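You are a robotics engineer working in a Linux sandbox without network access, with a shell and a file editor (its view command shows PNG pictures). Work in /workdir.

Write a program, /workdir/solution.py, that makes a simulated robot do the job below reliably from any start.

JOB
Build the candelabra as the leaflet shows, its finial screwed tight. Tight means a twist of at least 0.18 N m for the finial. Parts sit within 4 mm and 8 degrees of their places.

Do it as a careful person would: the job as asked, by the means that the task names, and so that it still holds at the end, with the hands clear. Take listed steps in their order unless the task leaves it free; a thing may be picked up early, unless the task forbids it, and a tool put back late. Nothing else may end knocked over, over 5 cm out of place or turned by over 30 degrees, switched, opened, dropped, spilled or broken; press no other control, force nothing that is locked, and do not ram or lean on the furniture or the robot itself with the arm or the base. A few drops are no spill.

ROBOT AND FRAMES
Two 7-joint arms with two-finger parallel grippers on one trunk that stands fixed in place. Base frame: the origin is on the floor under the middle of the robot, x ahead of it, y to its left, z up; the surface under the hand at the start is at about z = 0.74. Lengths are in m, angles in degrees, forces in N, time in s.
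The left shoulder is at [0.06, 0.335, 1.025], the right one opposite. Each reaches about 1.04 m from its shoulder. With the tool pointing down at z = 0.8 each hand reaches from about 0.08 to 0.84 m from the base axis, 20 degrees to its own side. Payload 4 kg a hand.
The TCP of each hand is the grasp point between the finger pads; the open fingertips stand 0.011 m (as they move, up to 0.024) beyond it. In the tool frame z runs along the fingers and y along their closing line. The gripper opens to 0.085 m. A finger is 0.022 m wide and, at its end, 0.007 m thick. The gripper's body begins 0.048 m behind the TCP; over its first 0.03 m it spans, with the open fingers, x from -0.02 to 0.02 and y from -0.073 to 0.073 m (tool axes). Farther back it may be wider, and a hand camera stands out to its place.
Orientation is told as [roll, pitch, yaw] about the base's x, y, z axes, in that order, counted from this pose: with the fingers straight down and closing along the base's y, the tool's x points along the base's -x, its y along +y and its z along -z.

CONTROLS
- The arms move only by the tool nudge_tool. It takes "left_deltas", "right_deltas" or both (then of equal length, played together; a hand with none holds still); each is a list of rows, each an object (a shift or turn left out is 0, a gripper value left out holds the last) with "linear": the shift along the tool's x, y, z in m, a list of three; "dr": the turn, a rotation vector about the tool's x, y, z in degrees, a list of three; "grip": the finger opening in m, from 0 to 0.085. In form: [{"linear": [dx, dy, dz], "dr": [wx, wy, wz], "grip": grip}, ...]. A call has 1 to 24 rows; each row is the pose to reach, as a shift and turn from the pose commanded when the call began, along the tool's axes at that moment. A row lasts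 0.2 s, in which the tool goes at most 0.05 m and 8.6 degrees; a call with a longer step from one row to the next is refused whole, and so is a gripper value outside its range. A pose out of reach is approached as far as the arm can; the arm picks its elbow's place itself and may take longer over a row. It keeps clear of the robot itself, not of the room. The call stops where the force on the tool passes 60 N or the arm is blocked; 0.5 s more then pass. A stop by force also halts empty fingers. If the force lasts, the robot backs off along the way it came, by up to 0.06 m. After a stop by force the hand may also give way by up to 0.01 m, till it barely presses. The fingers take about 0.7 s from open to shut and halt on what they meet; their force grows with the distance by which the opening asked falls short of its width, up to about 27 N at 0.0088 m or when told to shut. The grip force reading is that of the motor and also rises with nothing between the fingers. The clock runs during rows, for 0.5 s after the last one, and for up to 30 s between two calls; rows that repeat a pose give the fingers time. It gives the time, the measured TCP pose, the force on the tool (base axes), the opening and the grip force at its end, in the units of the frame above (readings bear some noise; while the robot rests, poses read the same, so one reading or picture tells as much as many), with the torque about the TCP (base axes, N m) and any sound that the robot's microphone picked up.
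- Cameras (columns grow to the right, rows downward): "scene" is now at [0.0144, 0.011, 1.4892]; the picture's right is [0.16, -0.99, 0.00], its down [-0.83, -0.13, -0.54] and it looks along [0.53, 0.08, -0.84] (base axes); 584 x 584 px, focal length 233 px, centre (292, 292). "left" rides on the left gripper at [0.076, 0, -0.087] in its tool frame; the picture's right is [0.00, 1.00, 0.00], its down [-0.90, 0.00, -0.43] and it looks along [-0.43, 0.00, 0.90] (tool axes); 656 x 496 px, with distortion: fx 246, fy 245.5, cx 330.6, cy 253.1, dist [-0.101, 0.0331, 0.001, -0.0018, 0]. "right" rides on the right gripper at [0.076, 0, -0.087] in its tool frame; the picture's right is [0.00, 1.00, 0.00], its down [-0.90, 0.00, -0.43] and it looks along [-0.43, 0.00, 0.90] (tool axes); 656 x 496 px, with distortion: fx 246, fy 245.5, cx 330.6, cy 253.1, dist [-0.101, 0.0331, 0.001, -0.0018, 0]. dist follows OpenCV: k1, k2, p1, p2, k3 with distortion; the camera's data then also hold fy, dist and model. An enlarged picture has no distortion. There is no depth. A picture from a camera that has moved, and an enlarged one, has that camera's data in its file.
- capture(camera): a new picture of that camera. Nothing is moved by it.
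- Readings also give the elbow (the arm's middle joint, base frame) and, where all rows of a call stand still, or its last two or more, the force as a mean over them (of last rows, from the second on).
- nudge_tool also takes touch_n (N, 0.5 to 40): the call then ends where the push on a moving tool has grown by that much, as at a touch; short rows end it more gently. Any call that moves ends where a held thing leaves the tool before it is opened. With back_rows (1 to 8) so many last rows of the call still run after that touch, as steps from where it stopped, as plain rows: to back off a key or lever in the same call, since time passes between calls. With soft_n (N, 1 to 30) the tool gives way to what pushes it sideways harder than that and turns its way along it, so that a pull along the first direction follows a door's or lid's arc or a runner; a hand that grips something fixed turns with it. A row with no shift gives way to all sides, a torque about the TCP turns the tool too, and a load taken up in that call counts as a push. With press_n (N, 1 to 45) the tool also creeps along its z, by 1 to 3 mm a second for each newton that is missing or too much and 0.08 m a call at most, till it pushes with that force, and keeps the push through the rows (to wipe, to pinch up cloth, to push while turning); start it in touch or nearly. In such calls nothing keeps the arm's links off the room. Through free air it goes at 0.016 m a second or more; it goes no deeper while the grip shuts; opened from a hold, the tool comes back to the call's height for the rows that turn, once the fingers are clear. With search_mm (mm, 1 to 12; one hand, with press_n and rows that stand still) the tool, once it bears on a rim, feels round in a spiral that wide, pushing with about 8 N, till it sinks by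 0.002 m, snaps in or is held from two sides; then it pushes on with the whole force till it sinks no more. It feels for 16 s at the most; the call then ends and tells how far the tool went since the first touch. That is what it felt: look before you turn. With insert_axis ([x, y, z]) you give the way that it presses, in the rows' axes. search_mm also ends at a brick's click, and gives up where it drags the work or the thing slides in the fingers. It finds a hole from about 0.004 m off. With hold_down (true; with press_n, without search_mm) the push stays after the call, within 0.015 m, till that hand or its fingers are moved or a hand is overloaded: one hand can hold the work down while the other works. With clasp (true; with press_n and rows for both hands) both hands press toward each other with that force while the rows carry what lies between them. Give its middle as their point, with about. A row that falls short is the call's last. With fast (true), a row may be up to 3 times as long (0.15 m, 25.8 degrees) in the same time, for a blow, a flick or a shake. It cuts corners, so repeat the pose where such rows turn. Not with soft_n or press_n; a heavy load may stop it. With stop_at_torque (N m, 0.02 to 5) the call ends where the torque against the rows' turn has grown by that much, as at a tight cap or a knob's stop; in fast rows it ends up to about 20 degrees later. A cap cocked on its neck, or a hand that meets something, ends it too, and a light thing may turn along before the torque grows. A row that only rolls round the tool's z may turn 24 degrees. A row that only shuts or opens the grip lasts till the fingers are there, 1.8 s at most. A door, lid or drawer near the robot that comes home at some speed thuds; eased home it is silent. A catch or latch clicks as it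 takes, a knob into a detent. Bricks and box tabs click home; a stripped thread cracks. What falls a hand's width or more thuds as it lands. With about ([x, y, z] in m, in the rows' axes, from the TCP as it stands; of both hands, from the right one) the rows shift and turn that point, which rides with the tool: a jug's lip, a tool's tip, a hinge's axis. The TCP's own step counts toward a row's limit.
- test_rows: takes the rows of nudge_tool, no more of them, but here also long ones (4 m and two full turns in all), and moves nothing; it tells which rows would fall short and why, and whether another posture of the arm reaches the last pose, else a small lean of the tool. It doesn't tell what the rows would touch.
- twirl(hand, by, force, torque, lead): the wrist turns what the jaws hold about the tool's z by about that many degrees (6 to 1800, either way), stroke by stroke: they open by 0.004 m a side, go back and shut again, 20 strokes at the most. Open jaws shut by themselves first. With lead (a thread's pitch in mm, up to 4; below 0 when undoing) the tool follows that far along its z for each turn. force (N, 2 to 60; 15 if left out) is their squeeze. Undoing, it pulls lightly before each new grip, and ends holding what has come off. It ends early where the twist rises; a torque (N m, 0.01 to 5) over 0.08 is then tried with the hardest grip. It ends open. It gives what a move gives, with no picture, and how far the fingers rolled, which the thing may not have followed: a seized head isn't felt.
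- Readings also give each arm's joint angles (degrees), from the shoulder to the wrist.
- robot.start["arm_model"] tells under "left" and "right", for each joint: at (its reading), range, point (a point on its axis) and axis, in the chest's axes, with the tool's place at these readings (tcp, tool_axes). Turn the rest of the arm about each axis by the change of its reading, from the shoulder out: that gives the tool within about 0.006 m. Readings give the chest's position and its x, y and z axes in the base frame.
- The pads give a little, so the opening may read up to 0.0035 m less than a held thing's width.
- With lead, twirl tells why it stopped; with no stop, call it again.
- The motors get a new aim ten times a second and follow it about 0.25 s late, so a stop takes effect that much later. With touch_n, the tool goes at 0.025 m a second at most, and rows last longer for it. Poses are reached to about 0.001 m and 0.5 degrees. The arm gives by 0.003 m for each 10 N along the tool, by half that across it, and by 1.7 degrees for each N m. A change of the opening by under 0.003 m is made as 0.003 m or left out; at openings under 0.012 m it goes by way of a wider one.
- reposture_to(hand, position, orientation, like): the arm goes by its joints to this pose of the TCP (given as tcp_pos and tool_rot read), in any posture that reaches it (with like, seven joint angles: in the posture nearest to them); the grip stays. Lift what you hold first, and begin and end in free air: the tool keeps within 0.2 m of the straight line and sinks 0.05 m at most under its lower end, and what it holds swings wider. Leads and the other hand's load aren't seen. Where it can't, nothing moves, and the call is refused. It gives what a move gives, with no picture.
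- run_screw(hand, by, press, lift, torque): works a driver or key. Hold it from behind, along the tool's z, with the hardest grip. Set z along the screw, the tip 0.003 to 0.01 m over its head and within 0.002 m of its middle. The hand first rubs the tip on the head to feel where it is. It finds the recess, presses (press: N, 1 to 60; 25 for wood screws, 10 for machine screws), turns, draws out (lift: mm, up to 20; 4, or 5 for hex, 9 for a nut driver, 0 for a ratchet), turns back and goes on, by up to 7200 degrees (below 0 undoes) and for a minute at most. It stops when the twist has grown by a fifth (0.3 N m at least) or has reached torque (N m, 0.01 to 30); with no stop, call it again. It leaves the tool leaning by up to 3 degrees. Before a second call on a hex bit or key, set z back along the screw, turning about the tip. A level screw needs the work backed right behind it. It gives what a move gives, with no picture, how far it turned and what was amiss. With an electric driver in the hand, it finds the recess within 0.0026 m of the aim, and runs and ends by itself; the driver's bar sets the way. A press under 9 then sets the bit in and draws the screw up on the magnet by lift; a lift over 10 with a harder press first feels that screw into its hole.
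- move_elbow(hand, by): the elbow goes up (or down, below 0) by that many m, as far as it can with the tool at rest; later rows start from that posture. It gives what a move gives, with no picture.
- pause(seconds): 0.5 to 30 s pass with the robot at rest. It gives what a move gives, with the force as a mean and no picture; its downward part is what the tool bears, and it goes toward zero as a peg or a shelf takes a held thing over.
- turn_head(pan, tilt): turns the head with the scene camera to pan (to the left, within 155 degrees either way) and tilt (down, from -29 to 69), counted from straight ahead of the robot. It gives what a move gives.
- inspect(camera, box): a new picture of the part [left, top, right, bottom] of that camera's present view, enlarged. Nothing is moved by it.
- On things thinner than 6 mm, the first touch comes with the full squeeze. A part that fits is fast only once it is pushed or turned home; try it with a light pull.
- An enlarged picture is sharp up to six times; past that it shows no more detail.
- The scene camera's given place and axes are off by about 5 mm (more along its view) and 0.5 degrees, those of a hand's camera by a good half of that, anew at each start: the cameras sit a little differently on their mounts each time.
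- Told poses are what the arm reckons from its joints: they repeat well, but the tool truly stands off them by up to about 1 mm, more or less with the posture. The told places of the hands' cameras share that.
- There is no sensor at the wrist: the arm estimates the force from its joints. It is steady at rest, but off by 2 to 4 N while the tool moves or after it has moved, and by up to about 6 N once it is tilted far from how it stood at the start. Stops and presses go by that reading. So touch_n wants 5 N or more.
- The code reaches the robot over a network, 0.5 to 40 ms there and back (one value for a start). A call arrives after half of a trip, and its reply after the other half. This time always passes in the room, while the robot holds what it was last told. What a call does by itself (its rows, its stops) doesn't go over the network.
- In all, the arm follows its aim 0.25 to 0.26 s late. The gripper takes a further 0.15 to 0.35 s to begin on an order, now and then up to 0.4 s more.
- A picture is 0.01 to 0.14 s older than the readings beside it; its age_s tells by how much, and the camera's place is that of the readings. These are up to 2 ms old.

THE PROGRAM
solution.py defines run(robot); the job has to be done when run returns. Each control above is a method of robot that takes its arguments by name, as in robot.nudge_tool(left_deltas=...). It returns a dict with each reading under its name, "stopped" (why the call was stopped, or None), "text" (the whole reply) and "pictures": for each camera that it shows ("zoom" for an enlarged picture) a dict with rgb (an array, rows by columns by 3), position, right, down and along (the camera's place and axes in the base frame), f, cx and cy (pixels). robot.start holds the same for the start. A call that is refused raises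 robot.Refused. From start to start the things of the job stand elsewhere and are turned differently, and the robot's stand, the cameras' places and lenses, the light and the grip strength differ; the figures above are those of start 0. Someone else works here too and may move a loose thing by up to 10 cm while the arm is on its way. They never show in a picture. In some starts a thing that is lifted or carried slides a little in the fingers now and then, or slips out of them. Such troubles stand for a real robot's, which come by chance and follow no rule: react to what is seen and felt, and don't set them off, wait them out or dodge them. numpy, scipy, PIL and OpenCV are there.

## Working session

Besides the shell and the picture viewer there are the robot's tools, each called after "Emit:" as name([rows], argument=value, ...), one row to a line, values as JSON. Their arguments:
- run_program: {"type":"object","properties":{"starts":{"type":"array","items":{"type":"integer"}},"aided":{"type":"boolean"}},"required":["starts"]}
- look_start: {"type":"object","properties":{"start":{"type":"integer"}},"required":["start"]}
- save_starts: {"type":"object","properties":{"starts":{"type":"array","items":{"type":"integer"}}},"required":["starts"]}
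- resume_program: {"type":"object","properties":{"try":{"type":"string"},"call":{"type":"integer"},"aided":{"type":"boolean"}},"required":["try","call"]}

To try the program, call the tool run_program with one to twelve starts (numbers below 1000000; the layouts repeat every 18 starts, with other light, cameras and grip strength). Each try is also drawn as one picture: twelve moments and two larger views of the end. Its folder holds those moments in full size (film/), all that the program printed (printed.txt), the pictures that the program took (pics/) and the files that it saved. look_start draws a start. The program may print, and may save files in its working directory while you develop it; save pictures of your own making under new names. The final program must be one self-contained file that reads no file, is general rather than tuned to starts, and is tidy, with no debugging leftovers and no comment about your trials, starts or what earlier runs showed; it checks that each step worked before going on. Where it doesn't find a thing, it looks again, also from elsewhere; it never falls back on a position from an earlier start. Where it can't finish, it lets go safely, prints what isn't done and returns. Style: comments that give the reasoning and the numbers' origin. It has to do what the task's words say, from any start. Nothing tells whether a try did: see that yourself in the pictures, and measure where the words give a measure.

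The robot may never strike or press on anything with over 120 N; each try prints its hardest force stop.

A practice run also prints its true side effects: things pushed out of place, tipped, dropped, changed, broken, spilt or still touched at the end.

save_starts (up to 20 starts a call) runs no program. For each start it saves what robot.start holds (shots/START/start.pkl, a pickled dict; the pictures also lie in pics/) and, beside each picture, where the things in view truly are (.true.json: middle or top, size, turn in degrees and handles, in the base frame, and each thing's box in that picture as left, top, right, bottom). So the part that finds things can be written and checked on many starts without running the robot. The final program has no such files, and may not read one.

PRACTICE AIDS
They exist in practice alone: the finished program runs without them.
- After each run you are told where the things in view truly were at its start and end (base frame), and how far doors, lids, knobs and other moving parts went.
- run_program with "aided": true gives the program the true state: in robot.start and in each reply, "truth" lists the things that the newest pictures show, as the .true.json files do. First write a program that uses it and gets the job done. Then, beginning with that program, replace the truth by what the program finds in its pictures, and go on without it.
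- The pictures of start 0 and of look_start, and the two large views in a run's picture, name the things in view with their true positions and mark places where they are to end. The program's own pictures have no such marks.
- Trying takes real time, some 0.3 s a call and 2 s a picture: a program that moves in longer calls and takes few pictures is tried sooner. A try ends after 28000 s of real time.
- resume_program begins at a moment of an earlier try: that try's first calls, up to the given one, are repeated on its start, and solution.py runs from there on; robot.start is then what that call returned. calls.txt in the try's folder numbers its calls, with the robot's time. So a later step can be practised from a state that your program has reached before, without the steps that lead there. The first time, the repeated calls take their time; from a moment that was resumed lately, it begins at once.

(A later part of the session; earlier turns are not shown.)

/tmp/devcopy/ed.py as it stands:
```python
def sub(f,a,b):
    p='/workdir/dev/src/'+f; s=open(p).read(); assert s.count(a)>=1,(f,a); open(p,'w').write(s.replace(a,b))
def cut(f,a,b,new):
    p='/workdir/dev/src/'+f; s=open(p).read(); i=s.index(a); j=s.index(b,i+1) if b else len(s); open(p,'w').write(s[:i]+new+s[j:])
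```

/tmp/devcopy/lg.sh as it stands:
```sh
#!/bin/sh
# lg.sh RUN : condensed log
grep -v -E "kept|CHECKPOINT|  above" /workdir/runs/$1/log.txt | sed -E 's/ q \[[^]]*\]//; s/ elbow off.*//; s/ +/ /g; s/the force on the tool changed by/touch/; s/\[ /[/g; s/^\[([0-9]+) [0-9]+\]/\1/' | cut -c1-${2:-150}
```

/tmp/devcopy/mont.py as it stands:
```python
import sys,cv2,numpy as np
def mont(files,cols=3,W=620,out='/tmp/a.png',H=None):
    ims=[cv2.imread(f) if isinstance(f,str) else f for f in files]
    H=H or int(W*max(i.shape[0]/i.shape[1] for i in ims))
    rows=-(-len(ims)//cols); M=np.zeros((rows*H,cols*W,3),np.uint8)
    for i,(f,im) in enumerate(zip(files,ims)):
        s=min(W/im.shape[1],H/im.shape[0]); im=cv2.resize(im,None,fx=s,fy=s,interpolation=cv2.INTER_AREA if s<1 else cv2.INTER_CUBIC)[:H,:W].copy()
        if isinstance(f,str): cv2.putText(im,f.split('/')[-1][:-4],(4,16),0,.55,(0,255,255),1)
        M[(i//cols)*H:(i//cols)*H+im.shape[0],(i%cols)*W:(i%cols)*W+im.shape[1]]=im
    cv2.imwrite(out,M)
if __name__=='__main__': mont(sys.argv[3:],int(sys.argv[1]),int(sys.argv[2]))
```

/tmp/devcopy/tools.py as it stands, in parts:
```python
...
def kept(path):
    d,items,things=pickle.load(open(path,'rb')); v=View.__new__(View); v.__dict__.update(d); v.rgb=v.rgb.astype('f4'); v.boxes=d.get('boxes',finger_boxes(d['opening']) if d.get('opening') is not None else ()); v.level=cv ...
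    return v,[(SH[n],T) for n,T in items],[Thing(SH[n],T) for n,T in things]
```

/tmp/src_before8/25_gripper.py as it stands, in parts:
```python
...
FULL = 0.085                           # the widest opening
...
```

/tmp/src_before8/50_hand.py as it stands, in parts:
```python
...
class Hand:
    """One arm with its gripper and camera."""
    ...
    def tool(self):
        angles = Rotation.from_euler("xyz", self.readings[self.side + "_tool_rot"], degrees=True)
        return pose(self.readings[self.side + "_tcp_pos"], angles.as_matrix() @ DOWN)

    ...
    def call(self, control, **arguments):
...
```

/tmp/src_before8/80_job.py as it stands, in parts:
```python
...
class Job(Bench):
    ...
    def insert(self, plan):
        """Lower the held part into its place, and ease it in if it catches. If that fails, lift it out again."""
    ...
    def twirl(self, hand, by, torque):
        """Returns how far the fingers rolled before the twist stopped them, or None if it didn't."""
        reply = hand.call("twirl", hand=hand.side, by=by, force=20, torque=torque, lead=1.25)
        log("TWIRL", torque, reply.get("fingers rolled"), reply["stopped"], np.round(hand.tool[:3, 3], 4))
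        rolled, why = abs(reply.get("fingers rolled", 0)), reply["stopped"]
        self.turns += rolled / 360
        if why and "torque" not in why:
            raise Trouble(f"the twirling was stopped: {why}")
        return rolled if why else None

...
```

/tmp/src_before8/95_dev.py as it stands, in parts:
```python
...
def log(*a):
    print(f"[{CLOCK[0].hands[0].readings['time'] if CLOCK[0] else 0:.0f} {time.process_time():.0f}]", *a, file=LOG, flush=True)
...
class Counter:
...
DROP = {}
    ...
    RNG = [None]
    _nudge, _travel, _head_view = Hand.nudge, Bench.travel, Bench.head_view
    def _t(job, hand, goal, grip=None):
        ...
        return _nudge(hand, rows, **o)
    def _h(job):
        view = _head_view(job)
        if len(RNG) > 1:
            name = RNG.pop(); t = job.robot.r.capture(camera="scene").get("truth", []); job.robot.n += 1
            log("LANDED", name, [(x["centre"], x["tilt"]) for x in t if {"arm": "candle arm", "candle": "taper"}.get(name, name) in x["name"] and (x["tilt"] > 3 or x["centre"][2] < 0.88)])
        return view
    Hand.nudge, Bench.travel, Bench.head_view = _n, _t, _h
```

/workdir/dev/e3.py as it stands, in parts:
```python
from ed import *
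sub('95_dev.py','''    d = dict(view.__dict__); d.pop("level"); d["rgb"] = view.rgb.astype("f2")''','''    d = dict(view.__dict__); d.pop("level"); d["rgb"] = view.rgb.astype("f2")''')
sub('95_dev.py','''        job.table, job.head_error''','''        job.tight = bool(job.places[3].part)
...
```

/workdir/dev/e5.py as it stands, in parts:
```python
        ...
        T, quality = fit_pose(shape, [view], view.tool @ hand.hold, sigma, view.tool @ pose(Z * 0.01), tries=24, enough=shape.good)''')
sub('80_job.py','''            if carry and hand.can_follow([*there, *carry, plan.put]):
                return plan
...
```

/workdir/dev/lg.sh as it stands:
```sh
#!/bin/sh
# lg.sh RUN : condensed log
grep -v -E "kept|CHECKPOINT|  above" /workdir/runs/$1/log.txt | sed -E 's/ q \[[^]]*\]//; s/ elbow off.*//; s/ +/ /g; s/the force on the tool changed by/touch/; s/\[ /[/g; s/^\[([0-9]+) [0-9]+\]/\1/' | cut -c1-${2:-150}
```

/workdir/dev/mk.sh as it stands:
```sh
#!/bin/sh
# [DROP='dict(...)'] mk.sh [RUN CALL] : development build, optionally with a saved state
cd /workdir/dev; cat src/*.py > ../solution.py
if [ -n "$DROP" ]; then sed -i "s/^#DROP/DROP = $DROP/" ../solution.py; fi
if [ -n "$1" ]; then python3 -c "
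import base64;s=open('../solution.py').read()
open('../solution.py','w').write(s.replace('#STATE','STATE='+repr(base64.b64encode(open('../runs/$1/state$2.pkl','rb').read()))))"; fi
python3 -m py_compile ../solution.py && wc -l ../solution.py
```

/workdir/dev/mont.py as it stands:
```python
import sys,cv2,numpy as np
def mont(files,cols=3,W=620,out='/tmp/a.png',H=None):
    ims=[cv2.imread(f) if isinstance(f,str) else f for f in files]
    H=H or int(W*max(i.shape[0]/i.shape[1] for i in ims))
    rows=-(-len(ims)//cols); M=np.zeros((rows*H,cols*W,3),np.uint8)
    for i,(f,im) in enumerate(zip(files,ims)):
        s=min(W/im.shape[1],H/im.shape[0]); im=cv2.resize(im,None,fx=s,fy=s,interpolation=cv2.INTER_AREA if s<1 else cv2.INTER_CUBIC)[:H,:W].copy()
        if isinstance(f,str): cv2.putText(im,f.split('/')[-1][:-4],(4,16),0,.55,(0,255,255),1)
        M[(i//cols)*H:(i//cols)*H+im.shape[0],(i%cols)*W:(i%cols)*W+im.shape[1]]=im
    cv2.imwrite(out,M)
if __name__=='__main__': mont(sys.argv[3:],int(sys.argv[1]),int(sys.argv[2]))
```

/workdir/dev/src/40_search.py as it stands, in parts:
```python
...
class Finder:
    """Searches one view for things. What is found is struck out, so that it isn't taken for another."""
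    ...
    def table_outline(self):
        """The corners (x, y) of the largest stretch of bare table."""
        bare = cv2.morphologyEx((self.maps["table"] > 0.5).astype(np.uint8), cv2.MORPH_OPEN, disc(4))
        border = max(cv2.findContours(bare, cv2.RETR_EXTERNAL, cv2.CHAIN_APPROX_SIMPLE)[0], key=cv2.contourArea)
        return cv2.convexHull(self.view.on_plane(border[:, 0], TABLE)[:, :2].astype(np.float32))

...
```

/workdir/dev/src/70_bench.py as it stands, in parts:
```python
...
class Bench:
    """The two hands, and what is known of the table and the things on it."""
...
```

View /tmp/a.png

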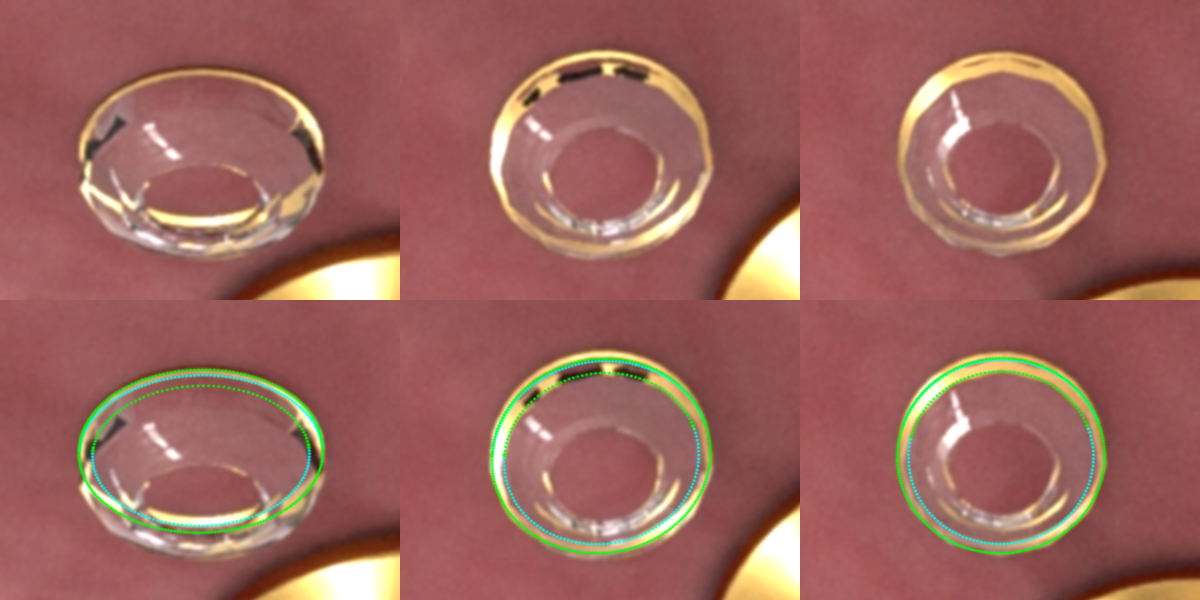

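```bash
cd /workdir/dev; cat > /tmp/e.py <<'E'
from ed import *
sub('80_job.py','''        if why and "torque" not in why:''','''        if why and "torque" not in why and "too hard" not in why:''')
sub('80_job.py','''        """Returns how far the fingers rolled before the twist stopped them, or None if it didn't."""''','''        """Returns how far the fingers rolled before the twist stopped them or made them slip, or None if it didn't."""''')
cut('95_dev.py','    _nudge, _travel','    def _h(job)','''    _nudge, _take, _head_view = Hand.nudge, Job.take, Bench.head_view
    COUNT = {}
    def _t(job, plan):
        hand = plan.hand
        if RNG[0] is None: RNG[0] = np.random.default_rng(int(abs(hand.tool[0, 3]) * 1e4) + DROP.get("seed", 0))
        key = (plan.thing.shape.name, len(job.built))
        hand.drop = int(RNG[0].choice([1, 2, 2, 3, 3])) if RNG[0].random() < DROP.get(key[0], 0) * 0.4 ** COUNT.get(key, 0) else 0
        COUNT[key] = COUNT.get(key, 0) + bool(hand.drop)
        return _take(job, plan)
    def _n(hand, rows, **o):
        if getattr(hand, "drop", 0) and hand.held:
            hand.drop -= 1
            if not hand.drop:
                k = int(RNG[0].integers(0, min(len(rows), 4)))
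                rows = rows[:k + 1]; rows[k]["grip"] = min(hand.opening + 0.012, FULL)
                _nudge(hand, rows)
                log("DROP", hand.held.shape.name, "from", np.round(hand.held.middle, 3), "tilt", round(hand.held.tilt)); RNG.append(hand.held.shape.name)
                hand.call("pause", seconds=1)
                _nudge(hand, [{"grip": 0.0}])
                return "the held thing left the tool"
        return _nudge(hand, rows, **o)
''')
sub('95_dev.py','Hand.nudge, Bench.travel, Bench.head_view = _n, _t, _h','Hand.nudge, Job.take, Bench.head_view = _n, _t, _h')
E
PYTHONPATH=.:$PYTHONPATH python3 /tmp/e.py; cd /workdir; dev/lg.sh 020_start22 150 | grep -B3 -A22 "row 4" | grep -v "seated" | cut -c1-150; DROP='dict(dish=0.3,candle=0.7)' dev/mk.sh
```

```text
1206 miss [1.6 -1.6 6.7] 0.7 roll -71
1206 TROUBLE the right hand didn't arrive: it fell short
1208 miss [506.6 594.5 -196.7] 42.9 roll -62
1208 TROUBLE the right hand didn't arrive: stopped in row 4 (right hand): the held thing left the tool; the commanded pose is now the measured one
1214 found leaflet [([0.833, -0.396, 0.871], 0.27)]
1214 found rack [([0.464, -0.281, 0.75], 0.64)]
1214 found block [([0.414, 0.278, 0.756], 0.8)]
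1214 foot still? [-0.4 -1.1 0. ] 0.15
1214 found foot [([0.664, -0.008, 0.814], 0.24)]
1214 found candle [([0.715, -0.204, 0.747], 0.67), ([0.8, 0.119, 0.804], 0.26), ([1.021, 0.091, 0.749], 0.18), ([1.017, -0.145, 0.749], 0.17)]
1214 found dish [([0.957, 0.045, 0.749], 0.21), ([0.717, -0.087, 0.748], 0.15), ([0.78, 0.11, 0.748], 0.13), ([0.776, 0.125, 0.748], 0.11)]
1214 found arm [([0.751, 0.065, 0.773], 0.14)]
1256 base foot [-1.7 0.1 0. ] 0.0 at [0.6619 -0.008 0.74 ] q 0.78
1256 base hub [0.5 0.1 0. ] 3.3 at [0.6624 -0.0079 0.85 ] q 0.51
1256 plan arm left tilt 29 32 roll -98 -128 open 0.036 0.045 cost 3.01 to [0.654 0.189 0.741] False rise 0.008
1270 locate arm [10.7 -16.9 1. ] at [0.7617 0.0479 0.7738] tilt 14.7 q 0.14 merit -0.0
1270 TROUBLE the arm isn't where it was
1270 ELBOW roll -98
1274 to roll -98
1281 found leaflet [([0.833, -0.396, 0.872], 0.27)]
1281 found rack [([0.464, -0.281, 0.75], 0.65)]
1281 found block [([0.414, 0.278, 0.756], 0.8)]
2270 ../solution.py
```

Emit:
run_program(starts=[61,65,67,68,60,64,63,66], aided=true)

```text
start 61: the program ran to its end; ended at 1210 s after 687 calls; force stops 0; side effects: none; picture: runs/038_start61/film.png
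truly, at the start (base frame, m): candelabra foot middle [0.509, 0.043, 0.814], turned 36.0 degrees; crystal ball middle [0.377, -0.099, 0.765], turned 96.0 degrees; arm hub middle [0.434, 0.437, 0.753], turned 77.0 degrees; candle arm middle [0.418, -0.2, 0.773], turned -173.0 degrees; drip dish middle [0.522, 0.27, 0.749], turned -54.0 degrees; taper candle middle [0.375, 0.36, 0.81], turned -90.0 degrees; candle arm middle [0.689, 0.009, 0.768], turned -79.0 degrees; drip dish middle [0.339, 0.199, 0.749], turned 139.0 degrees; taper candle middle [0.433, 0.36, 0.81], turned -90.0 degrees; candle arm middle [0.344, 0.055, 0.768], turned -174.0 degrees; drip dish middle [0.618, 0.215, 0.749], turned -88.0 degrees; taper candle middle [0.491, 0.36, 0.81], turned -90.0 degrees; candle arm middle [0.567, -0.383, 0.768], turned 117.0 degrees; drip dish middle [0.735, 0.107, 0.749], turned 180.0 degrees; taper candle middle [0.549, 0.36, 0.81], turned -90.0 degrees; finial middle [0.649, -0.17, 0.753], turned -135.0 degrees
truly, at the end (base frame, m): candelabra foot middle [0.489, -0.02, 0.814], turned 37.0 degrees; crystal ball middle [0.49, -0.02, 0.825], turned 134.0 degrees; arm hub middle [0.489, -0.02, 0.863], turned 69.0 degrees; candle arm middle [0.463, -0.086, 0.885], turned -111.0 degrees; drip dish middle [0.593, -0.061, 0.898], turned 34.0 degrees; taper candle middle [0.594, -0.061, 0.958], turned 79.0 degrees; candle arm middle [0.556, -0.046, 0.885], turned -21.0 degrees; drip dish middle [0.449, -0.123, 0.898], turned 112.0 degrees; taper candle middle [0.384, 0.021, 0.958], turned -134.0 degrees; candle arm middle [0.423, 0.006, 0.885], turned 159.0 degrees; drip dish middle [0.386, 0.02, 0.898], turned -115.0 degrees; taper candle middle [0.53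, 0.086, 0.958], turned -118.0 degrees; candle arm middle [0.515, 0.047, 0.885], turned 69.0 degrees; drip dish middle [0.53, 0.084, 0.898], turned -172.0 degrees; taper candle middle [0.448, -0.125, 0.958], turned -139.0 degrees; finial middle [0.489, -0.02, 0.906], turned -175.0 degrees
Looking again: the right hand didn't arrive: the held thing left the tool
Looking again: the left hand didn't arrive: the held thing left the tool
Looking again: the left hand didn't arrive: the held thing left the tool
Looking again: the left hand didn't arrive: the held thing left the tool
The candelabra is built.

start 65: the program ran to its end; ended at 1718 s after 1008 calls; force stops 0; side effects: none; picture: runs/038_start65/film.png
truly, at the start (base frame, m): candelabra foot middle [0.579, 0.072, 0.814], turned 126.0 degrees; crystal ball middle [0.432, 0.173, 0.765], turned -169.0 degrees; arm hub middle [0.505, 0.309, 0.753], turned 102.0 degrees; candle arm middle [0.352, -0.157, 0.768], turned -107.0 degrees; drip dish middle [0.409, 0.368, 0.749], turned 71.0 degrees; taper candle middle [0.425, 0.46, 0.81], turned -90.0 degrees; candle arm middle [0.39, 0.06, 0.768], turned 132.0 degrees; drip dish middle [0.423, 0.553, 0.749], turned 115.0 degrees; taper candle middle [0.483, 0.46, 0.81], turned -90.0 degrees; candle arm middle [0.468, -0.181, 0.777], turned 155.0 degrees; drip dish middle [0.682, 0.337, 0.749], turned -30.0 degrees; taper candle middle [0.541, 0.46, 0.81], turned -90.0 degrees; candle arm middle [0.655, -0.15, 0.769], turned -1.0 degrees; drip dish middle [0.573, 0.578, 0.749], turned -49.0 degrees; taper candle middle [0.599, 0.46, 0.81], turned -90.0 degrees; finial middle [0.635, 0.224, 0.753], turned 124.0 degrees
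truly, at the end (base frame, m): candelabra foot middle [0.579, 0.073, 0.814], turned 126.0 degrees; crystal ball middle [0.579, 0.072, 0.825], turned -136.0 degrees; arm hub middle [0.58, 0.073, 0.863], turned 119.0 degrees; candle arm middle [0.615, 0.01, 0.885], turned -61.0 degrees; drip dish middle [0.482, 0.019, 0.898], turned 30.0 degrees; taper candle middle [0.525, 0.171, 0.958], turned -99.0 degrees; candle arm middle [0.545, 0.135, 0.885], turned 119.0 degrees; drip dish middle [0.634, -0.024, 0.898], turned 134.0 degrees; taper candle middle [0.634, -0.026, 0.958], turned -102.0 degrees; candle arm middle [0.517, 0.038, 0.885], turned -151.0 degrees; drip dish middle [0.526, 0.17, 0.898], turned -43.0 degrees; taper candle middle [0.678, 0.128, 0.958], turned 52.0 degrees; candle arm middle [0.642, 0.108, 0.885], turned 29.0 degrees; drip dish middle [0.678, 0.127, 0.898], turned -97.0 degrees; taper candle middle [0.481, 0.017, 0.958], turned -129.0 degrees; finial middle [0.579, 0.073, 0.906], turned 178.0 degrees
Looking again: the left hand didn't arrive: stopped in row 2 (left hand): the held thing left the tool; the commanded pose is now the measured one
Looking again: the left hand didn't arrive: the held thing left the tool
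Looking again: the left hand didn't arrive: the held thing left the tool
Looking again: the left hand didn't arrive: the held thing left the tool
Looking again: the left hand didn't arrive: the held thing left the tool
Looking again: the left hand didn't arrive: the held thing left the tool
Looking again: the left hand didn't arrive: the held thing left the tool
Looking again: the left hand didn't arrive: the held thing left the tool
Looking again: the left hand didn't arrive: the held thing left the tool
Looking again: the left hand didn't arrive: the held thing left the tool
Looking again: the left hand didn't arrive: the held thing left the tool
Looking again: the left hand didn't arrive: the held thing left the tool
Looking again: the candle has slipped in the fingers
The candelabra is built.

start 67: the program ran to its end; ended at 3419 s after 1889 calls; force stops 0; side effects: none; picture: runs/038_start67/film.png
truly, at the start (base frame, m): candelabra foot middle [0.385, -0.026, 0.814], turned 59.0 degrees; crystal ball middle [0.567, -0.068, 0.765], turned -50.0 degrees; arm hub middle [0.563, 0.088, 0.753], turned -100.0 degrees; candle arm middle [0.418, -0.282, 0.769], turned 158.0 degrees; drip dish middle [0.398, 0.153, 0.749], turned -4.0 degrees; taper candle middle [0.498, 0.226, 0.81], turned -85.0 degrees; candle arm middle [0.516, -0.306, 0.778], turned -93.0 degrees; drip dish middle [0.312, 0.327, 0.749], turned 97.0 degrees; taper candle middle [0.556, 0.231, 0.81], turned -85.0 degrees; candle arm middle [0.602, -0.172, 0.768], turned -150.0 degrees; drip dish middle [0.674, -0.033, 0.749], turned 106.0 degrees; taper candle middle [0.614, 0.237, 0.81], turned -85.0 degrees; candle arm middle [0.583, -0.356, 0.757], turned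 -31.0 degrees; drip dish middle [0.412, 0.306, 0.749], turned 153.0 degrees; taper candle middle [0.671, 0.242, 0.81], turned -85.0 degrees; finial middle [0.652, 0.295, 0.753], turned 171.0 degrees
truly, at the end (base frame, m): candelabra foot middle [0.385, -0.026, 0.814], turned 59.0 degrees; crystal ball middle [0.385, -0.025, 0.825], turned -75.0 degrees; arm hub middle [0.384, -0.025, 0.863], turned -146.0 degrees; candle arm middle [0.325, -0.065, 0.885], turned -146.0 degrees; drip dish middle [0.477, 0.037, 0.898], turned -18.0 degrees; taper candle middle [0.405, 0.744, 0.75], turned -111.0 degrees; candle arm middle [0.345, 0.034, 0.885], turned 124.0 degrees; drip dish middle [0.293, -0.087, 0.899], turned 49.0 degrees; taper candle middle [0.478, 0.038, 0.958], turned -85.0 degrees; candle arm middle [0.424, -0.085, 0.885], turned -56.0 degrees; drip dish middle [0.323, 0.068, 0.898], turned 134.0 degrees; taper candle middle [0.448, -0.119, 0.958], turned -116.0 degrees; candle arm middle [0.444, 0.015, 0.885], turned 34.0 degrees; drip dish middle [0.447, -0.118, 0.898], turned 120.0 degrees; taper candle middle [0.323, 0.069, 0.958], turned 33.0 degrees; finial middle [0.385, -0.026, 0.906], turned -176.0 degrees
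Looking again: the right hand didn't arrive: the held thing left the tool
Looking again: the right hand didn't arrive: the held thing left the tool
Looking again: the left hand didn't arrive: the held thing left the tool
Looking again: the left hand didn't arrive: the held thing left the tool
Looking again: the left hand didn't arrive: it fell short
Looking again: the left hand didn't arrive: it fell short
Looking again: the left hand didn't arrive: it fell short
Looking again: the left hand didn't arrive: it fell short
Looking again: the left hand didn't arrive: it fell short
Looking again: the left hand didn't arrive: it fell short
Looking again: the left hand didn't arrive: the held thing left the tool
Looking again: the right hand didn't arrive: the held thing left the tool
Looking again: the right hand didn't arrive: stopped in row 1 (right hand): the held thing left the tool; the commanded pose is now the measured one
Looking again: no candle is to be found
Looking again: no candle is to be found
Looking again: no candle is to be found
Looking again: no candle is to be found
Looking again: no candle is to be found
Looking again: no candle is to be found
Looking again: no candle is to be found
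Looking again: no candle is to be found
Looking again: no candle is to be found
Looking again: no candle is to be found
Looking again: no candle is to be found
Looking again: no candle is to be found
Looking again: no candle is to be found
Looking again: no candle is to be found
Looking again: no candle is to be found
Not done: place the candle.

start 68: the program ran to its end; ended at 1590 s after 835 calls; force stops 6, the hardest at 73 N; side effects: none; picture: runs/038_start68/film.png
truly, at the start (base frame, m): candelabra foot middle [0.567, 0.099, 0.814], turned -136.0 degrees; crystal ball middle [0.483, 0.325, 0.765], turned 23.0 degrees; arm hub middle [0.609, 0.313, 0.753], turned -85.0 degrees; candle arm middle [0.493, -0.226, 0.769], turned -107.0 degrees; drip dish middle [0.429, 0.429, 0.749], turned -84.0 degrees; taper candle middle [0.515, 0.487, 0.81], turned -90.0 degrees; candle arm middle [0.56, -0.122, 0.778], turned -86.0 degrees; drip dish middle [0.576, 0.402, 0.749], turned -104.0 degrees; taper candle middle [0.573, 0.487, 0.81], turned -90.0 degrees; candle arm middle [0.668, -0.168, 0.772], turned 45.0 degrees; drip dish middle [0.694, 0.374, 0.749], turned -21.0 degrees; taper candle middle [0.631, 0.486, 0.81], turned -90.0 degrees; candle arm middle [0.78, 0.115, 0.768], turned -56.0 degrees; drip dish middle [0.7, 0.279, 0.749], turned -79.0 degrees; taper candle middle [0.689, 0.486, 0.81], turned -90.0 degrees; finial middle [0.771, 0.223, 0.753], turned -77.0 degrees
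truly, at the end (base frame, m): candelabra foot middle [0.567, 0.099, 0.814], turned -137.0 degrees; crystal ball middle [0.567, 0.099, 0.825], turned 74.0 degrees; arm hub middle [0.567, 0.099, 0.863], turned -71.0 degrees; candle arm middle [0.635, 0.123, 0.885], turned 19.0 degrees; drip dish middle [0.673, 0.136, 0.899], turned -115.0 degrees; taper candle middle [0.501, 0.536, 0.81], turned -108.0 degrees; candle arm middle [0.5, 0.076, 0.885], turned -161.0 degrees; drip dish middle [0.604, -0.006, 0.899], turned -160.0 degrees; taper candle middle [0.561, 0.422, 0.804], turned -112.0 degrees; candle arm middle [0.544, 0.167, 0.885], turned 109.0 degrees; drip dish middle [0.531, 0.204, 0.899], turned -35.0 degrees; taper candle middle [0.615, 0.517, 0.81], turned -100.0 degrees; candle arm middle [0.591, 0.032, 0.885], turned -71.0 degrees; drip dish middle [0.462, 0.063, 0.899], turned -105.0 degrees; taper candle middle [0.673, 0.507, 0.81], turned -100.0 degrees; finial middle [0.567, 0.099, 0.906], turned 30.0 degrees
Looking again: the fingers didn't close on the finial
Looking again: the left hand didn't arrive: the held thing left the tool
Looking again: the left hand didn't arrive: the held thing left the tool
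Looking again: the left hand didn't arrive: it fell short
Looking again: the left hand didn't arrive: it fell short
Looking again: the left hand didn't arrive: it fell short
Looking again: the left hand didn't arrive: it fell short
Looking again: the left hand didn't arrive: it fell short
Looking again: the left hand didn't arrive: it fell short
Looking again: the left hand didn't arrive: it fell short
Looking again: the left hand didn't arrive: it fell short
Looking again: the left hand didn't arrive: it fell short
Looking again: the left hand didn't arrive: stopped in row 3 (left hand): the force on the tool passed its limit at 60 N (the readings are from after the stop); the commanded pose is now the measured one
Looking again: the left hand didn't arrive: stopped in row 3 (left hand): the force on the tool passed its limit at 60 N (the readings are from after the stop); the commanded pose is now the measured one
Looking again: the left hand didn't arrive: stopped in row 3 (left hand): the force on the tool passed its limit at 73 N (the readings are from after the stop); the commanded pose is now the measured one
Looking again: the left hand didn't arrive: stopped in row 3 (left hand): the force on the tool passed its limit at 73 N (the readings are from after the stop); the commanded pose is now the measured one
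Looking again: the left hand didn't arrive: stopped in row 3 (left hand): the force on the tool passed its limit at 63 N (the readings are from after the stop); the commanded pose is now the measured one
Not done: place the candle, place the candle, place the candle, place the candle.

start 60: the program ran to its end; ended at 2330 s after 1492 calls; force stops 0; side effects: none; picture: runs/038_start60/film.png
truly, at the start (base frame, m): candelabra foot middle [0.37, -0.046, 0.814], turned 124.0 degrees; crystal ball middle [0.665, 0.016, 0.765], turned 109.0 degrees; arm hub middle [0.568, 0.017, 0.753], turned -110.0 degrees; candle arm middle [0.318, -0.333, 0.768], turned -67.0 degrees; drip dish middle [0.365, 0.238, 0.749], turned 50.0 degrees; taper candle middle [0.344, 0.403, 0.81], turned -94.0 degrees; candle arm middle [0.444, -0.279, 0.778], turned -114.0 degrees; drip dish middle [0.657, 0.213, 0.749], turned 116.0 degrees; taper candle middle [0.402, 0.398, 0.81], turned -94.0 degrees; candle arm middle [0.567, -0.336, 0.77], turned 110.0 degrees; drip dish middle [0.525, 0.271, 0.749], turned 127.0 degrees; taper candle middle [0.46, 0.394, 0.81], turned -94.0 degrees; candle arm middle [0.624, -0.094, 0.768], turned 139.0 degrees; drip dish middle [0.56, 0.111, 0.749], turned -90.0 degrees; taper candle middle [0.518, 0.39, 0.81], turned -94.0 degrees; finial middle [0.727, 0.094, 0.753], turned 99.0 degrees
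truly, at the end (base frame, m): candelabra foot middle [0.37, -0.046, 0.814], turned 124.0 degrees; crystal ball middle [0.37, -0.046, 0.825], turned 46.0 degrees; arm hub middle [0.37, -0.046, 0.863], turned -90.0 degrees; candle arm middle [0.441, -0.046, 0.885], turned 0.0 degrees; drip dish middle [0.371, 0.065, 0.898], turned 39.0 degrees; taper candle middle [0.372, 0.067, 0.958], turned -146.0 degrees; candle arm middle [0.37, -0.118, 0.885], turned -90.0 degrees; drip dish middle [0.259, -0.046, 0.899], turned 61.0 degrees; taper candle middle [0.483, -0.046, 0.958], turned -147.0 degrees; candle arm middle [0.371, 0.025, 0.885], turned 90.0 degrees; drip dish middle [0.37, -0.157, 0.898], turned 81.0 degrees; taper candle middle [0.61, 0.796, 0.75], turned 80.0 degrees; candle arm middle [0.298, -0.046, 0.885], turned 180.0 degrees; drip dish middle [0.482, -0.046, 0.898], turned -105.0 degrees; taper candle middle [0.37, -0.159, 0.958], turned -76.0 degrees; finial middle [0.37, -0.046, 0.906], turned 103.0 degrees
Looking again: the right hand didn't arrive: the held thing left the tool
Looking again: the right hand didn't arrive: the held thing left the tool
Looking again: the left hand didn't arrive: the held thing left the tool
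Looking again: the left hand didn't arrive: the held thing left the tool
Looking again: the left hand didn't arrive: it fell short
Looking again: the left hand didn't arrive: the held thing left the tool
Looking again: no candle is to be found
Looking again: no candle is to be found
Looking again: no candle is to be found
Looking again: no candle is to be found
Looking again: no candle is to be found
Looking again: no candle is to be found
Looking again: no candle is to be found
Looking again: no candle is to be found
Looking again: no candle is to be found
Looking again: no candle is to be found
Looking again: no candle is to be found
Looking again: no candle is to be found
Looking again: no candle is to be found
Looking again: no candle is to be found
Not done: place the candle.

start 64: the program ran to its end; ended at 2264 s after 1382 calls; force stops 1, the hardest at 60 N; side effects: none; picture: runs/038_start64/film.png
truly, at the start (base frame, m): candelabra foot middle [0.491, -0.033, 0.814], turned -98.0 degrees; crystal ball middle [0.515, 0.142, 0.765], turned 42.0 degrees; arm hub middle [0.816, 0.204, 0.753], turned 146.0 degrees; candle arm middle [0.328, -0.231, 0.769], turned 166.0 degrees; drip dish middle [0.565, 0.238, 0.749], turned 126.0 degrees; taper candle middle [0.425, 0.362, 0.81], turned -90.0 degrees; candle arm middle [0.427, -0.245, 0.778], turned -92.0 degrees; drip dish middle [0.337, 0.194, 0.749], turned 78.0 degrees; taper candle middle [0.483, 0.362, 0.81], turned -90.0 degrees; candle arm middle [0.336, -0.114, 0.768], turned 152.0 degrees; drip dish middle [0.623, -0.028, 0.749], turned 160.0 degrees; taper candle middle [0.541, 0.362, 0.81], turned -90.0 degrees; candle arm middle [0.637, -0.31, 0.768], turned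 85.0 degrees; drip dish middle [0.703, 0.123, 0.749], turned -53.0 degrees; taper candle middle [0.599, 0.362, 0.81], turned -90.0 degrees; finial middle [0.413, 0.204, 0.753], turned -119.0 degrees
truly, at the end (base frame, m): candelabra foot middle [0.491, -0.033, 0.814], turned -98.0 degrees; crystal ball middle [0.491, -0.033, 0.825], turned -15.0 degrees; arm hub middle [0.49, -0.033, 0.863], turned 59.0 degrees; candle arm middle [0.551, -0.07, 0.885], turned -31.0 degrees; drip dish middle [0.549, 0.062, 0.898], turned 109.0 degrees; taper candle middle [0.423, 0.447, 0.804], turned 20.0 degrees; candle arm middle [0.453, -0.094, 0.885], turned -122.0 degrees; drip dish middle [0.432, -0.127, 0.899], turned 49.0 degrees; taper candle middle [0.28, 0.691, 0.75], turned -18.0 degrees; candle arm middle [0.429, 0.004, 0.885], turned 149.0 degrees; drip dish middle [0.586, -0.091, 0.899], turned -18.0 degrees; taper candle middle [0.549, 0.063, 0.958], turned -115.0 degrees; candle arm middle [0.528, 0.028, 0.885], turned 59.0 degrees; drip dish middle [0.395, 0.025, 0.898], turned -85.0 degrees; taper candle middle [0.394, 0.026, 0.958], turned -130.0 degrees; finial middle [0.491, -0.033, 0.906], turned -164.0 degrees
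Looking again: the fingers didn't close on the hub
Looking again: the left hand didn't arrive: the held thing left the tool
Looking again: the right hand didn't arrive: the held thing left the tool
Looking again: the left hand didn't arrive: the held thing left the tool
Looking again: the left hand didn't arrive: the held thing left the tool
Looking again: the left hand didn't arrive: the held thing left the tool
Looking again: the arm isn't where it was
Looking again: the left hand didn't arrive: the held thing left the tool
Looking again: the left hand didn't arrive: it fell short
Looking again: the left hand didn't arrive: it fell short
Looking again: the left hand didn't arrive: it fell short
Looking again: the left hand didn't arrive: it fell short
Looking again: the left hand didn't arrive: it fell short
Looking again: the left hand didn't arrive: it fell short
Looking again: the left hand didn't arrive: it fell short
Looking again: the left hand didn't arrive: it fell short
Looking again: the left hand didn't arrive: it fell short
Looking again: the left hand didn't arrive: stopped in row 2 (left hand): the force on the tool passed its limit at 60 N (the readings are from after the stop); the commanded pose is now the measured one
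Looking again: the candle has slipped in the fingers
Looking again: the left hand didn't arrive: it fell short
Looking again: the left hand didn't arrive: it fell short
Looking again: the left hand didn't arrive: it fell short
Not done: place the candle, place the candle.

start 63: the program ran to its end; ended at 1045 s after 549 calls; force stops 0; side effects: none; picture: runs/038_start63/film.png
truly, at the start (base frame, m): candelabra foot middle [0.606, 0.048, 0.814], turned 89.0 degrees; crystal ball middle [0.384, 0.34, 0.765], turned 168.0 degrees; arm hub middle [0.46, 0.162, 0.753], turned -125.0 degrees; candle arm middle [0.677, -0.129, 0.768], turned 110.0 degrees; drip dish middle [0.669, 0.295, 0.749], turned 121.0 degrees; taper candle middle [0.425, 0.41, 0.81], turned -90.0 degrees; candle arm middle [0.465, -0.287, 0.772], turned 86.0 degrees; drip dish middle [0.457, 0.535, 0.749], turned -19.0 degrees; taper candle middle [0.483, 0.41, 0.81], turned -90.0 degrees; candle arm middle [0.449, -0.042, 0.768], turned 40.0 degrees; drip dish middle [0.55, 0.286, 0.749], turned -149.0 degrees; taper candle middle [0.541, 0.41, 0.81], turned -90.0 degrees; candle arm middle [0.573, -0.212, 0.758], turned 65.0 degrees; drip dish middle [0.781, 0.102, 0.749], turned -10.0 degrees; taper candle middle [0.599, 0.41, 0.81], turned -90.0 degrees; finial middle [0.793, 0.338, 0.753], turned -142.0 degrees
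truly, at the end (base frame, m): candelabra foot middle [0.607, 0.048, 0.814], turned 88.0 degrees; crystal ball middle [0.607, 0.048, 0.825], turned 132.0 degrees; arm hub middle [0.607, 0.048, 0.863], turned -150.0 degrees; candle arm middle [0.545, 0.013, 0.885], turned -150.0 degrees; drip dish middle [0.662, -0.048, 0.898], turned 109.0 degrees; taper candle middle [0.664, -0.049, 0.958], turned -166.0 degrees; candle arm middle [0.668, 0.084, 0.885], turned 30.0 degrees; drip dish middle [0.703, 0.104, 0.898], turned -139.0 degrees; taper candle middle [0.704, 0.106, 0.958], turned -174.0 degrees; candle arm middle [0.571, 0.11, 0.885], turned 120.0 degrees; drip dish middle [0.552, 0.145, 0.898], turned -152.0 degrees; taper candle middle [0.551, 0.147, 0.958], turned -115.0 degrees; candle arm middle [0.643, -0.013, 0.885], turned -60.0 degrees; drip dish middle [0.51, -0.008, 0.898], turned -79.0 degrees; taper candle middle [0.509, -0.008, 0.958], turned -141.0 degrees; finial middle [0.607, 0.048, 0.906], turned -164.0 degrees
The candelabra is built.

start 66: the program ran to its end; ended at 2282 s after 1222 calls; force stops 0; side effects: none; picture: runs/038_start66/film.png
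truly, at the start (base frame, m): candelabra foot middle [0.679, 0.036, 0.814], turned -90.0 degrees; crystal ball middle [0.674, 0.196, 0.765], turned 10.0 degrees; arm hub middle [0.586, 0.531, 0.753], turned -113.0 degrees; candle arm middle [0.523, 0.051, 0.768], turned 89.0 degrees; drip dish middle [0.766, 0.264, 0.749], turned -7.0 degrees; taper candle middle [0.475, 0.41, 0.81], turned -90.0 degrees; candle arm middle [0.463, -0.248, 0.773], turned 4.0 degrees; drip dish middle [0.589, 0.2, 0.749], turned 55.0 degrees; taper candle middle [0.533, 0.41, 0.81], turned -90.0 degrees; candle arm middle [0.71, -0.158, 0.768], turned -87.0 degrees; drip dish middle [0.458, 0.32, 0.749], turned 131.0 degrees; taper candle middle [0.591, 0.41, 0.81], turned -90.0 degrees; candle arm middle [0.482, -0.068, 0.768], turned 165.0 degrees; drip dish middle [0.74, 0.455, 0.749], turned -172.0 degrees; taper candle middle [0.649, 0.41, 0.81], turned -90.0 degrees; finial middle [0.481, 0.231, 0.753], turned -153.0 degrees
truly, at the end (base frame, m): candelabra foot middle [0.635, 0.062, 0.814], turned -92.0 degrees; crystal ball middle [0.635, 0.062, 0.825], turned 12.0 degrees; arm hub middle [0.635, 0.063, 0.863], turned -150.0 degrees; candle arm middle [0.599, 0.125, 0.885], turned 120.0 degrees; drip dish middle [0.731, 0.118, 0.898], turned 4.0 degrees; taper candle middle [0.691, -0.035, 0.958], turned 99.0 degrees; candle arm middle [0.67, 0.001, 0.885], turned -60.0 degrees; drip dish middle [0.538, 0.007, 0.898], turned 38.0 degrees; taper candle middle [0.733, 0.119, 0.958], turned 6.0 degrees; candle arm middle [0.697, 0.098, 0.885], turned 30.0 degrees; drip dish middle [0.58, 0.159, 0.899], turned 100.0 degrees; taper candle middle [0.537, 0.006, 0.958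], turned -128.0 degrees; candle arm middle [0.573, 0.027, 0.885], turned -150.0 degrees; drip dish middle [0.691, -0.034, 0.898], turned 166.0 degrees; taper candle middle [0.628, 0.142, 0.75], turned -85.0 degrees; finial middle [0.635, 0.062, 0.906], turned -150.0 degrees
Looking again: the fingers didn't close on the dish
Looking again: the left hand didn't arrive: the held thing left the tool
Looking again: the left hand didn't arrive: the held thing left the tool
Looking again: the left hand didn't arrive: the held thing left the tool
Looking again: the left hand didn't arrive: the held thing left the tool
Looking again: the left hand didn't arrive: the held thing left the tool
Looking again: the left hand didn't arrive: it fell short
Looking again: the left hand didn't arrive: it fell short
Looking again: the left hand didn't arrive: it fell short
Looking again: the left hand didn't arrive: it fell short
Looking again: the left hand didn't arrive: it fell short
Looking again: the left hand didn't arrive: it fell short
Looking again: the left hand didn't arrive: it fell short
Looking again: the candle has slipped in the fingers
Looking again: the candle has slipped in the fingers
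Looking again: no candle can be taken
Looking again: no candle can be taken
Looking again: no candle can be taken
Looking again: no candle can be taken
Looking again: no candle can be taken
Looking again: no candle can be taken
Looking again: no candle can be taken
Not done: place the candle.
```

```bash
cd /workdir; grep -n "^DROP" solution.py; for s in 61 65 67 68 60 64 66; do echo "== $s"; grep -E "DROP candle|LANDED candle" runs/038_start$s/log.txt | sed -E 's/^\[([0-9]+) [0-9]+\]/\1/; s/ +/ /g' | cut -c1-190; done
```

```text
2239:DROP = {}
2240:DROP = dict(dish=0.3,candle=0.7)
== 61
977 DROP candle from [0.375 0.357 0.818] tilt 0
988 LANDED candle [([0.255, 0.812, 1.088], 30)]
1038 DROP candle from [0.45 0.472 0.934] tilt 4
1047 LANDED candle [([0.547, 0.517, 0.75], 90)]
1112 DROP candle from [0.667 0.474 0.794] tilt 90
1121 LANDED candle [([0.673, 0.466, 0.75], 90)]
== 65
894 DROP candle from [0.598 0.461 0.887] tilt 0
903 LANDED candle [([0.425, 0.46, 0.81], 0), ([0.483, 0.46, 0.81], 0), ([0.541, 0.46, 0.81], 0), ([0.599, 0.459, 0.81], 0)]
977 DROP candle from [0.543 0.365 0.973] tilt 1
987 LANDED candle [([0.425, 0.46, 0.81], 0), ([0.483, 0.46, 0.81], 0), ([0.555, 0.28, 0.75], 90)]
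1036 DROP candle from [0.594 0.296 0.795] tilt 90
1046 LANDED candle [([0.425, 0.46, 0.81], 0), ([0.483, 0.46, 0.81], 0), ([0.594, 0.302, 0.75], 90)]
1141 DROP candle from [0.668 0.329 0.76 ] tilt 90
1151 LANDED candle [([0.425, 0.46, 0.81], 0), ([0.483, 0.46, 0.81], 0), ([0.666, 0.331, 0.75], 90)]
1243 DROP candle from [0.426 0.28 0.793] tilt 90
1257 LANDED candle [([0.425, 0.46, 0.81], 0), ([0.483, 0.46, 0.81], 0), ([0.428, 0.283, 0.75], 90)]
1328 DROP candle from [0.509 0.374 0.95 ] tilt 1
1338 LANDED candle [([0.425, 0.46, 0.81], 0), ([0.528, 0.235, 0.75], 90)]
1409 DROP candle from [0.429 0.299 0.759] tilt 90
1427 LANDED candle [([0.425, 0.46, 0.81], 0), ([0.245, 0.79, 1.072], 45)]
1504 DROP candle from [0.449 0.429 0.904] tilt 0
1515 LANDED candle [([0.453, 0.35, 0.75], 90)]
1559 DROP candle from [0.452 0.351 0.76 ] tilt 90
1573 LANDED candle [([0.258, 0.82, 1.092], 90)]
== 67
950 DROP candle from [0.498 0.225 0.864] tilt 0
959 LANDED candle [([0.556, 0.231, 0.81], 0), ([0.614, 0.237, 0.81], 0), ([0.671, 0.242, 0.81], 0)]
1415 DROP candle from [0.67 0.24 1.015] tilt 0
1427 LANDED candle [([0.405, 0.744, 0.75], 90), ([0.671, 0.139, 0.75], 90)]
1530 DROP candle from [0.67 0.134 0.758] tilt 89
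1543 LANDED candle [([0.405, 0.744, 0.75], 90), ([0.244, -0.789, 1.072], 45)]
== 68
850 DROP candle from [0.574 0.487 0.84 ] tilt 1
860 LANDED candle [([0.501, 0.531, 0.81], 0), ([0.615, 0.513, 0.81], 0), ([0.673, 0.504, 0.81], 0)]
== 60
913 DROP candle from [0.462 0.394 0.818] tilt 1
922 LANDED candle [([0.344, 0.403, 0.81], 0), ([0.518, 0.39, 0.81], 0)]
1003 DROP candle from [0.518 0.39 0.833] tilt 0
1014 LANDED candle [([0.608, 0.45, 0.804], 0)]
1128 DROP candle from [0.61 0.45 0.835] tilt 0
1138 LANDED candle [([0.61, 0.796, 0.75], 90)]
== 64
927 DROP candle from [0.484 0.362 0.867] tilt 0
937 LANDED candle [([0.425, 0.362, 0.81], 0), ([0.541, 0.362, 0.81], 0), ([0.599, 0.362, 0.81], 0)]
1078 DROP candle from [0.439 0.212 0.946] tilt 1
1089 LANDED candle [([0.433, 0.125, 0.75], 90), ([0.28, 0.691, 0.75], 90), ([0.599, 0.362, 0.81], 0)]
1213 DROP candle from [0.476 0.151 0.792] tilt 90
1224 LANDED candle [([0.519, 0.152, 0.75], 90), ([0.28, 0.691, 0.75], 90), ([0.599, 0.362, 0.81], 0)]
1610 DROP candle from [0.671 0.45 0.835] tilt 0
1623 LANDED candle [([0.28, 0.691, 0.75], 90)]
== 66
1015 DROP candle from [0.648 0.411 0.929] tilt 1
1025 LANDED candle [([0.475, 0.41, 0.81], 0), ([0.533, 0.41, 0.81], 0), ([0.591, 0.41, 0.81], 0), ([0.628, 0.142, 0.75], 90)]
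1100 DROP candle from [0.556 0.321 0.955] tilt 1
1110 LANDED candle [([0.475, 0.41, 0.81], 0), ([0.463, 0.296, 0.75], 90), ([0.628, 0.142, 0.75], 90)]
1158 DROP candle from [0.484 0.298 0.837] tilt 90
1168 LANDED candle [([0.475, 0.41, 0.81], 0), ([0.489, 0.288, 0.75], 90), ([0.628, 0.142, 0.75], 90)]
1244 DROP candle from [0.46 0.299 0.785] tilt 90
1256 LANDED candle [([0.475, 0.41, 0.81], 0), ([0.459, 0.293, 0.75], 90), ([0.628, 0.142, 0.75], 90)]
1390 DROP candle from [0.474 0.41 0.861] tilt 0
1399 LANDED candle [([0.244, 0.787, 1.041], 12), ([0.628, 0.142, 0.75], 90)]
```

```bash
cd /workdir; dev/lg.sh 038_start68 150 | awk '/DROP candle/{f=1} f' | grep -v -E "found (leaflet|rack)|seated|foot still|turn [0-9]|base foot" | head -60
```

```text
850 DROP candle from [0.574 0.487 0.84 ] tilt 1
853 miss [-0.2 -0. -7.4] 0.0 roll 6
853 TROUBLE the left hand didn't arrive: the held thing left the tool
860 LANDED candle [([0.501, 0.531, 0.81], 0), ([0.615, 0.513, 0.81], 0), ([0.673, 0.504, 0.81], 0)]
860 found block [([0.584, 0.517, 0.756], 0.64)]
877 found candle [([0.498, 0.529, 0.811], 0.51), ([0.612, 0.512, 0.811], 0.5), ([0.669, 0.503, 0.811], 0.49)]
906 correcting [0.3 -0.6 3. ] 0.4
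908 in hand candle [-34.9 -0.7 -6.2] 24.9 q 0.3 [0. 0. 0.]
910 correcting [4.5 0.8 11.3] 0.8
911 miss [4.2 1.2 11. ] 0.8 roll 7
911 TROUBLE the left hand didn't arrive: it fell short
912 correcting [-2.9 1.1 -8. ] 0.4
913 miss [-3.2 -0.3 -7.9] 1.1 roll 7
917 correcting [-3.9 2. -14. ] 1.1
919 found block [([0.584, 0.517, 0.756], 0.64)]
936 found candle [([0.498, 0.529, 0.811], 0.51), ([0.612, 0.512, 0.811], 0.51), ([0.669, 0.503, 0.811], 0.49)]
966 in hand candle [1. -3.6 0.3] 2.7 q 0.54 [0. 0. 0.]
967 miss [10.1 3.5 30. ] 1.8 roll -11
967 TROUBLE the left hand didn't arrive: it fell short
968 correcting [-2.1 -0.3 -7.8] 0.2
969 miss [-1.9 -0.3 -7.7] 0.5 roll -11
973 miss [0.3 1.7 -16.4] 1.8 roll 0
973 TROUBLE the left hand didn't arrive: it fell short
977 found block [([0.584, 0.517, 0.756], 0.64)]
994 found candle [([0.498, 0.529, 0.811], 0.52), ([0.612, 0.512, 0.811], 0.5), ([0.669, 0.503, 0.811], 0.49)]
1023 in hand candle [-1.8 2.1 1. ] 1.6 q 0.56 [0. 0. 0.]
1024 miss [9.7 3.2 28.3] 1.3 roll 4
1024 TROUBLE the left hand didn't arrive: it fell short
1026 correcting [-1.3 0. -7.7] 0.2
1026 miss [-3.5 -1.6 -7.4] 0.5 roll 5
1029 correcting [-0.4 0.6 -12.5] 1.1
1031 found block [([0.584, 0.517, 0.756], 0.64)]
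1047 found candle [([0.498, 0.529, 0.811], 0.51), ([0.612, 0.512, 0.811], 0.51), ([0.669, 0.503, 0.811], 0.49)]
1075 in hand candle [-2.9 2.3 -1.2] 2.2 q 0.52 [0. 0. 0.]
1076 miss [11.4 1.9 29.3] 1.9 roll 7
1076 TROUBLE the left hand didn't arrive: it fell short
1078 correcting [-1.9 -1. -7.9] 0.1
1078 miss [-2.2 -0.6 -7.8] 0.7 roll 7
1082 correcting [-0.7 -0.5 -8.7] 1.0
1083 found block [([0.584, 0.517, 0.756], 0.64)]
1100 found candle [([0.498, 0.529, 0.811], 0.51), ([0.612, 0.512, 0.811], 0.5), ([0.669, 0.503, 0.811], 0.49)]
1128 in hand candle [3.1 -0.2 -1. ] 1.6 q 0.57 [0. 0. 0.]
1129 miss [9.5 2.5 30.7] 2.2 roll 8
1129 TROUBLE the left hand didn't arrive: it fell short
1131 correcting [-1. -0.2 -7.9] 0.0
1131 miss [-2.9 -0.3 -7.9] 0.6 roll 8
1134 correcting [1.4 0.1 -12.4] 1.3
1136 found block [([0.584, 0.517, 0.756], 0.64)]
1152 found candle [([0.498, 0.529, 0.811], 0.51), ([0.612, 0.512, 0.811], 0.5), ([0.669, 0.503, 0.811], 0.49)]
1178 in hand candle [-1.7 -0.1 0.2] 1.3 q 0.56 [0. 0. 0.]
1180 miss [10.3 2.4 30.5] 1.6 roll 8
1180 TROUBLE the left hand didn't arrive: it fell short
1181 correcting [-1.3 -0.5 -8. ] 0.1
1182 miss [-3.6 -0.7 -7.6] 0.7 roll 8
1185 correcting [-0.3 -0.8 -11.6] 0.9
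1187 found block [([0.584, 0.517, 0.756], 0.64)]
1202 found candle [([0.498, 0.529, 0.811], 0.51), ([0.612, 0.512, 0.811], 0.51), ([0.669, 0.503, 0.811], 0.49)]
1231 in hand candle [-2.4 0.3 -1.5] 1.7 q 0.55 [0. 0. 0.]
1232 miss [12.2 3.4 31.7] 2.8 roll 9
1232 TROUBLE the left hand didn't arrive: it fell short
```

```bash
cd /workdir; for r in 037_start62 037_start69 037_start70 021_start28; do echo == $r; grep -n -A2 "left the tool" runs/$r/calls.txt | cut -c1-230 | head -7; done; sed -n 100,102p runs/037_start62/calls.txt | cut -c1-300; python3 - <<'E'
import sys; sys.path.insert(0,'/workdir/dev')
from tools import *
for r in ('038_start60','038_start67','038_start64'):
    k=sorted(glob.glob(f'/workdir/runs/{r}/k*_head.pkl'))[-1]
    v,_,_=kept(k); print(k,np.round(cv2.approxPolyDP(Finder(v).table_outline(),0.02,True)[:,0],2).tolist())
E
python3 dev/mont.py 2 700 $(ls runs/038_start60/k*_head.jpg | tail -1) runs/038_start60/pics/000_scene.png $(ls runs/038_start66/k*_head.jpg | tail -1) $(ls runs/038_start64/k*_head.jpg | tail -1)
```

```text
== 037_start62
== 037_start69
== 037_start70
== 021_start28
100 165.5 s inspect
101 171.1 s test_rows
102 176.6 s nudge_tool
/workdir/runs/038_start60/k334_head.pkl [[1.0299999713897705, 0.6100000143051147], [0.27000001072883606, 0.6100000143051147], [0.25999999046325684, -0.5899999737739563], [0.3199999928474426, -0.6100000143051147], [0.8999999761581421, -0.6100000143051147], [1.0299999713897705, -0.10999999940395355]]
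/workdir/runs/038_start67/k471_head.pkl [[1.0199999809265137, 0.5600000023841858], [0.25999999046325684, 0.5600000023841858], [0.25999999046325684, -0.5199999809265137], [0.699999988079071, -0.6600000262260437], [0.8799999952316284, -0.6600000262260437], [1.0199999809265137, -0.17000000178813934]]
/workdir/runs/038_start64/k310_head.pkl [[1.0199999809265137, 0.6100000143051147], [0.3400000035762787, 0.6100000143051147], [0.25999999046325684, 0.5799999833106995], [0.25999999046325684, -0.5199999809265137], [0.5400000214576721, -0.6100000143051147], [1.0199999809265137, -0.6100000143051147]]
```

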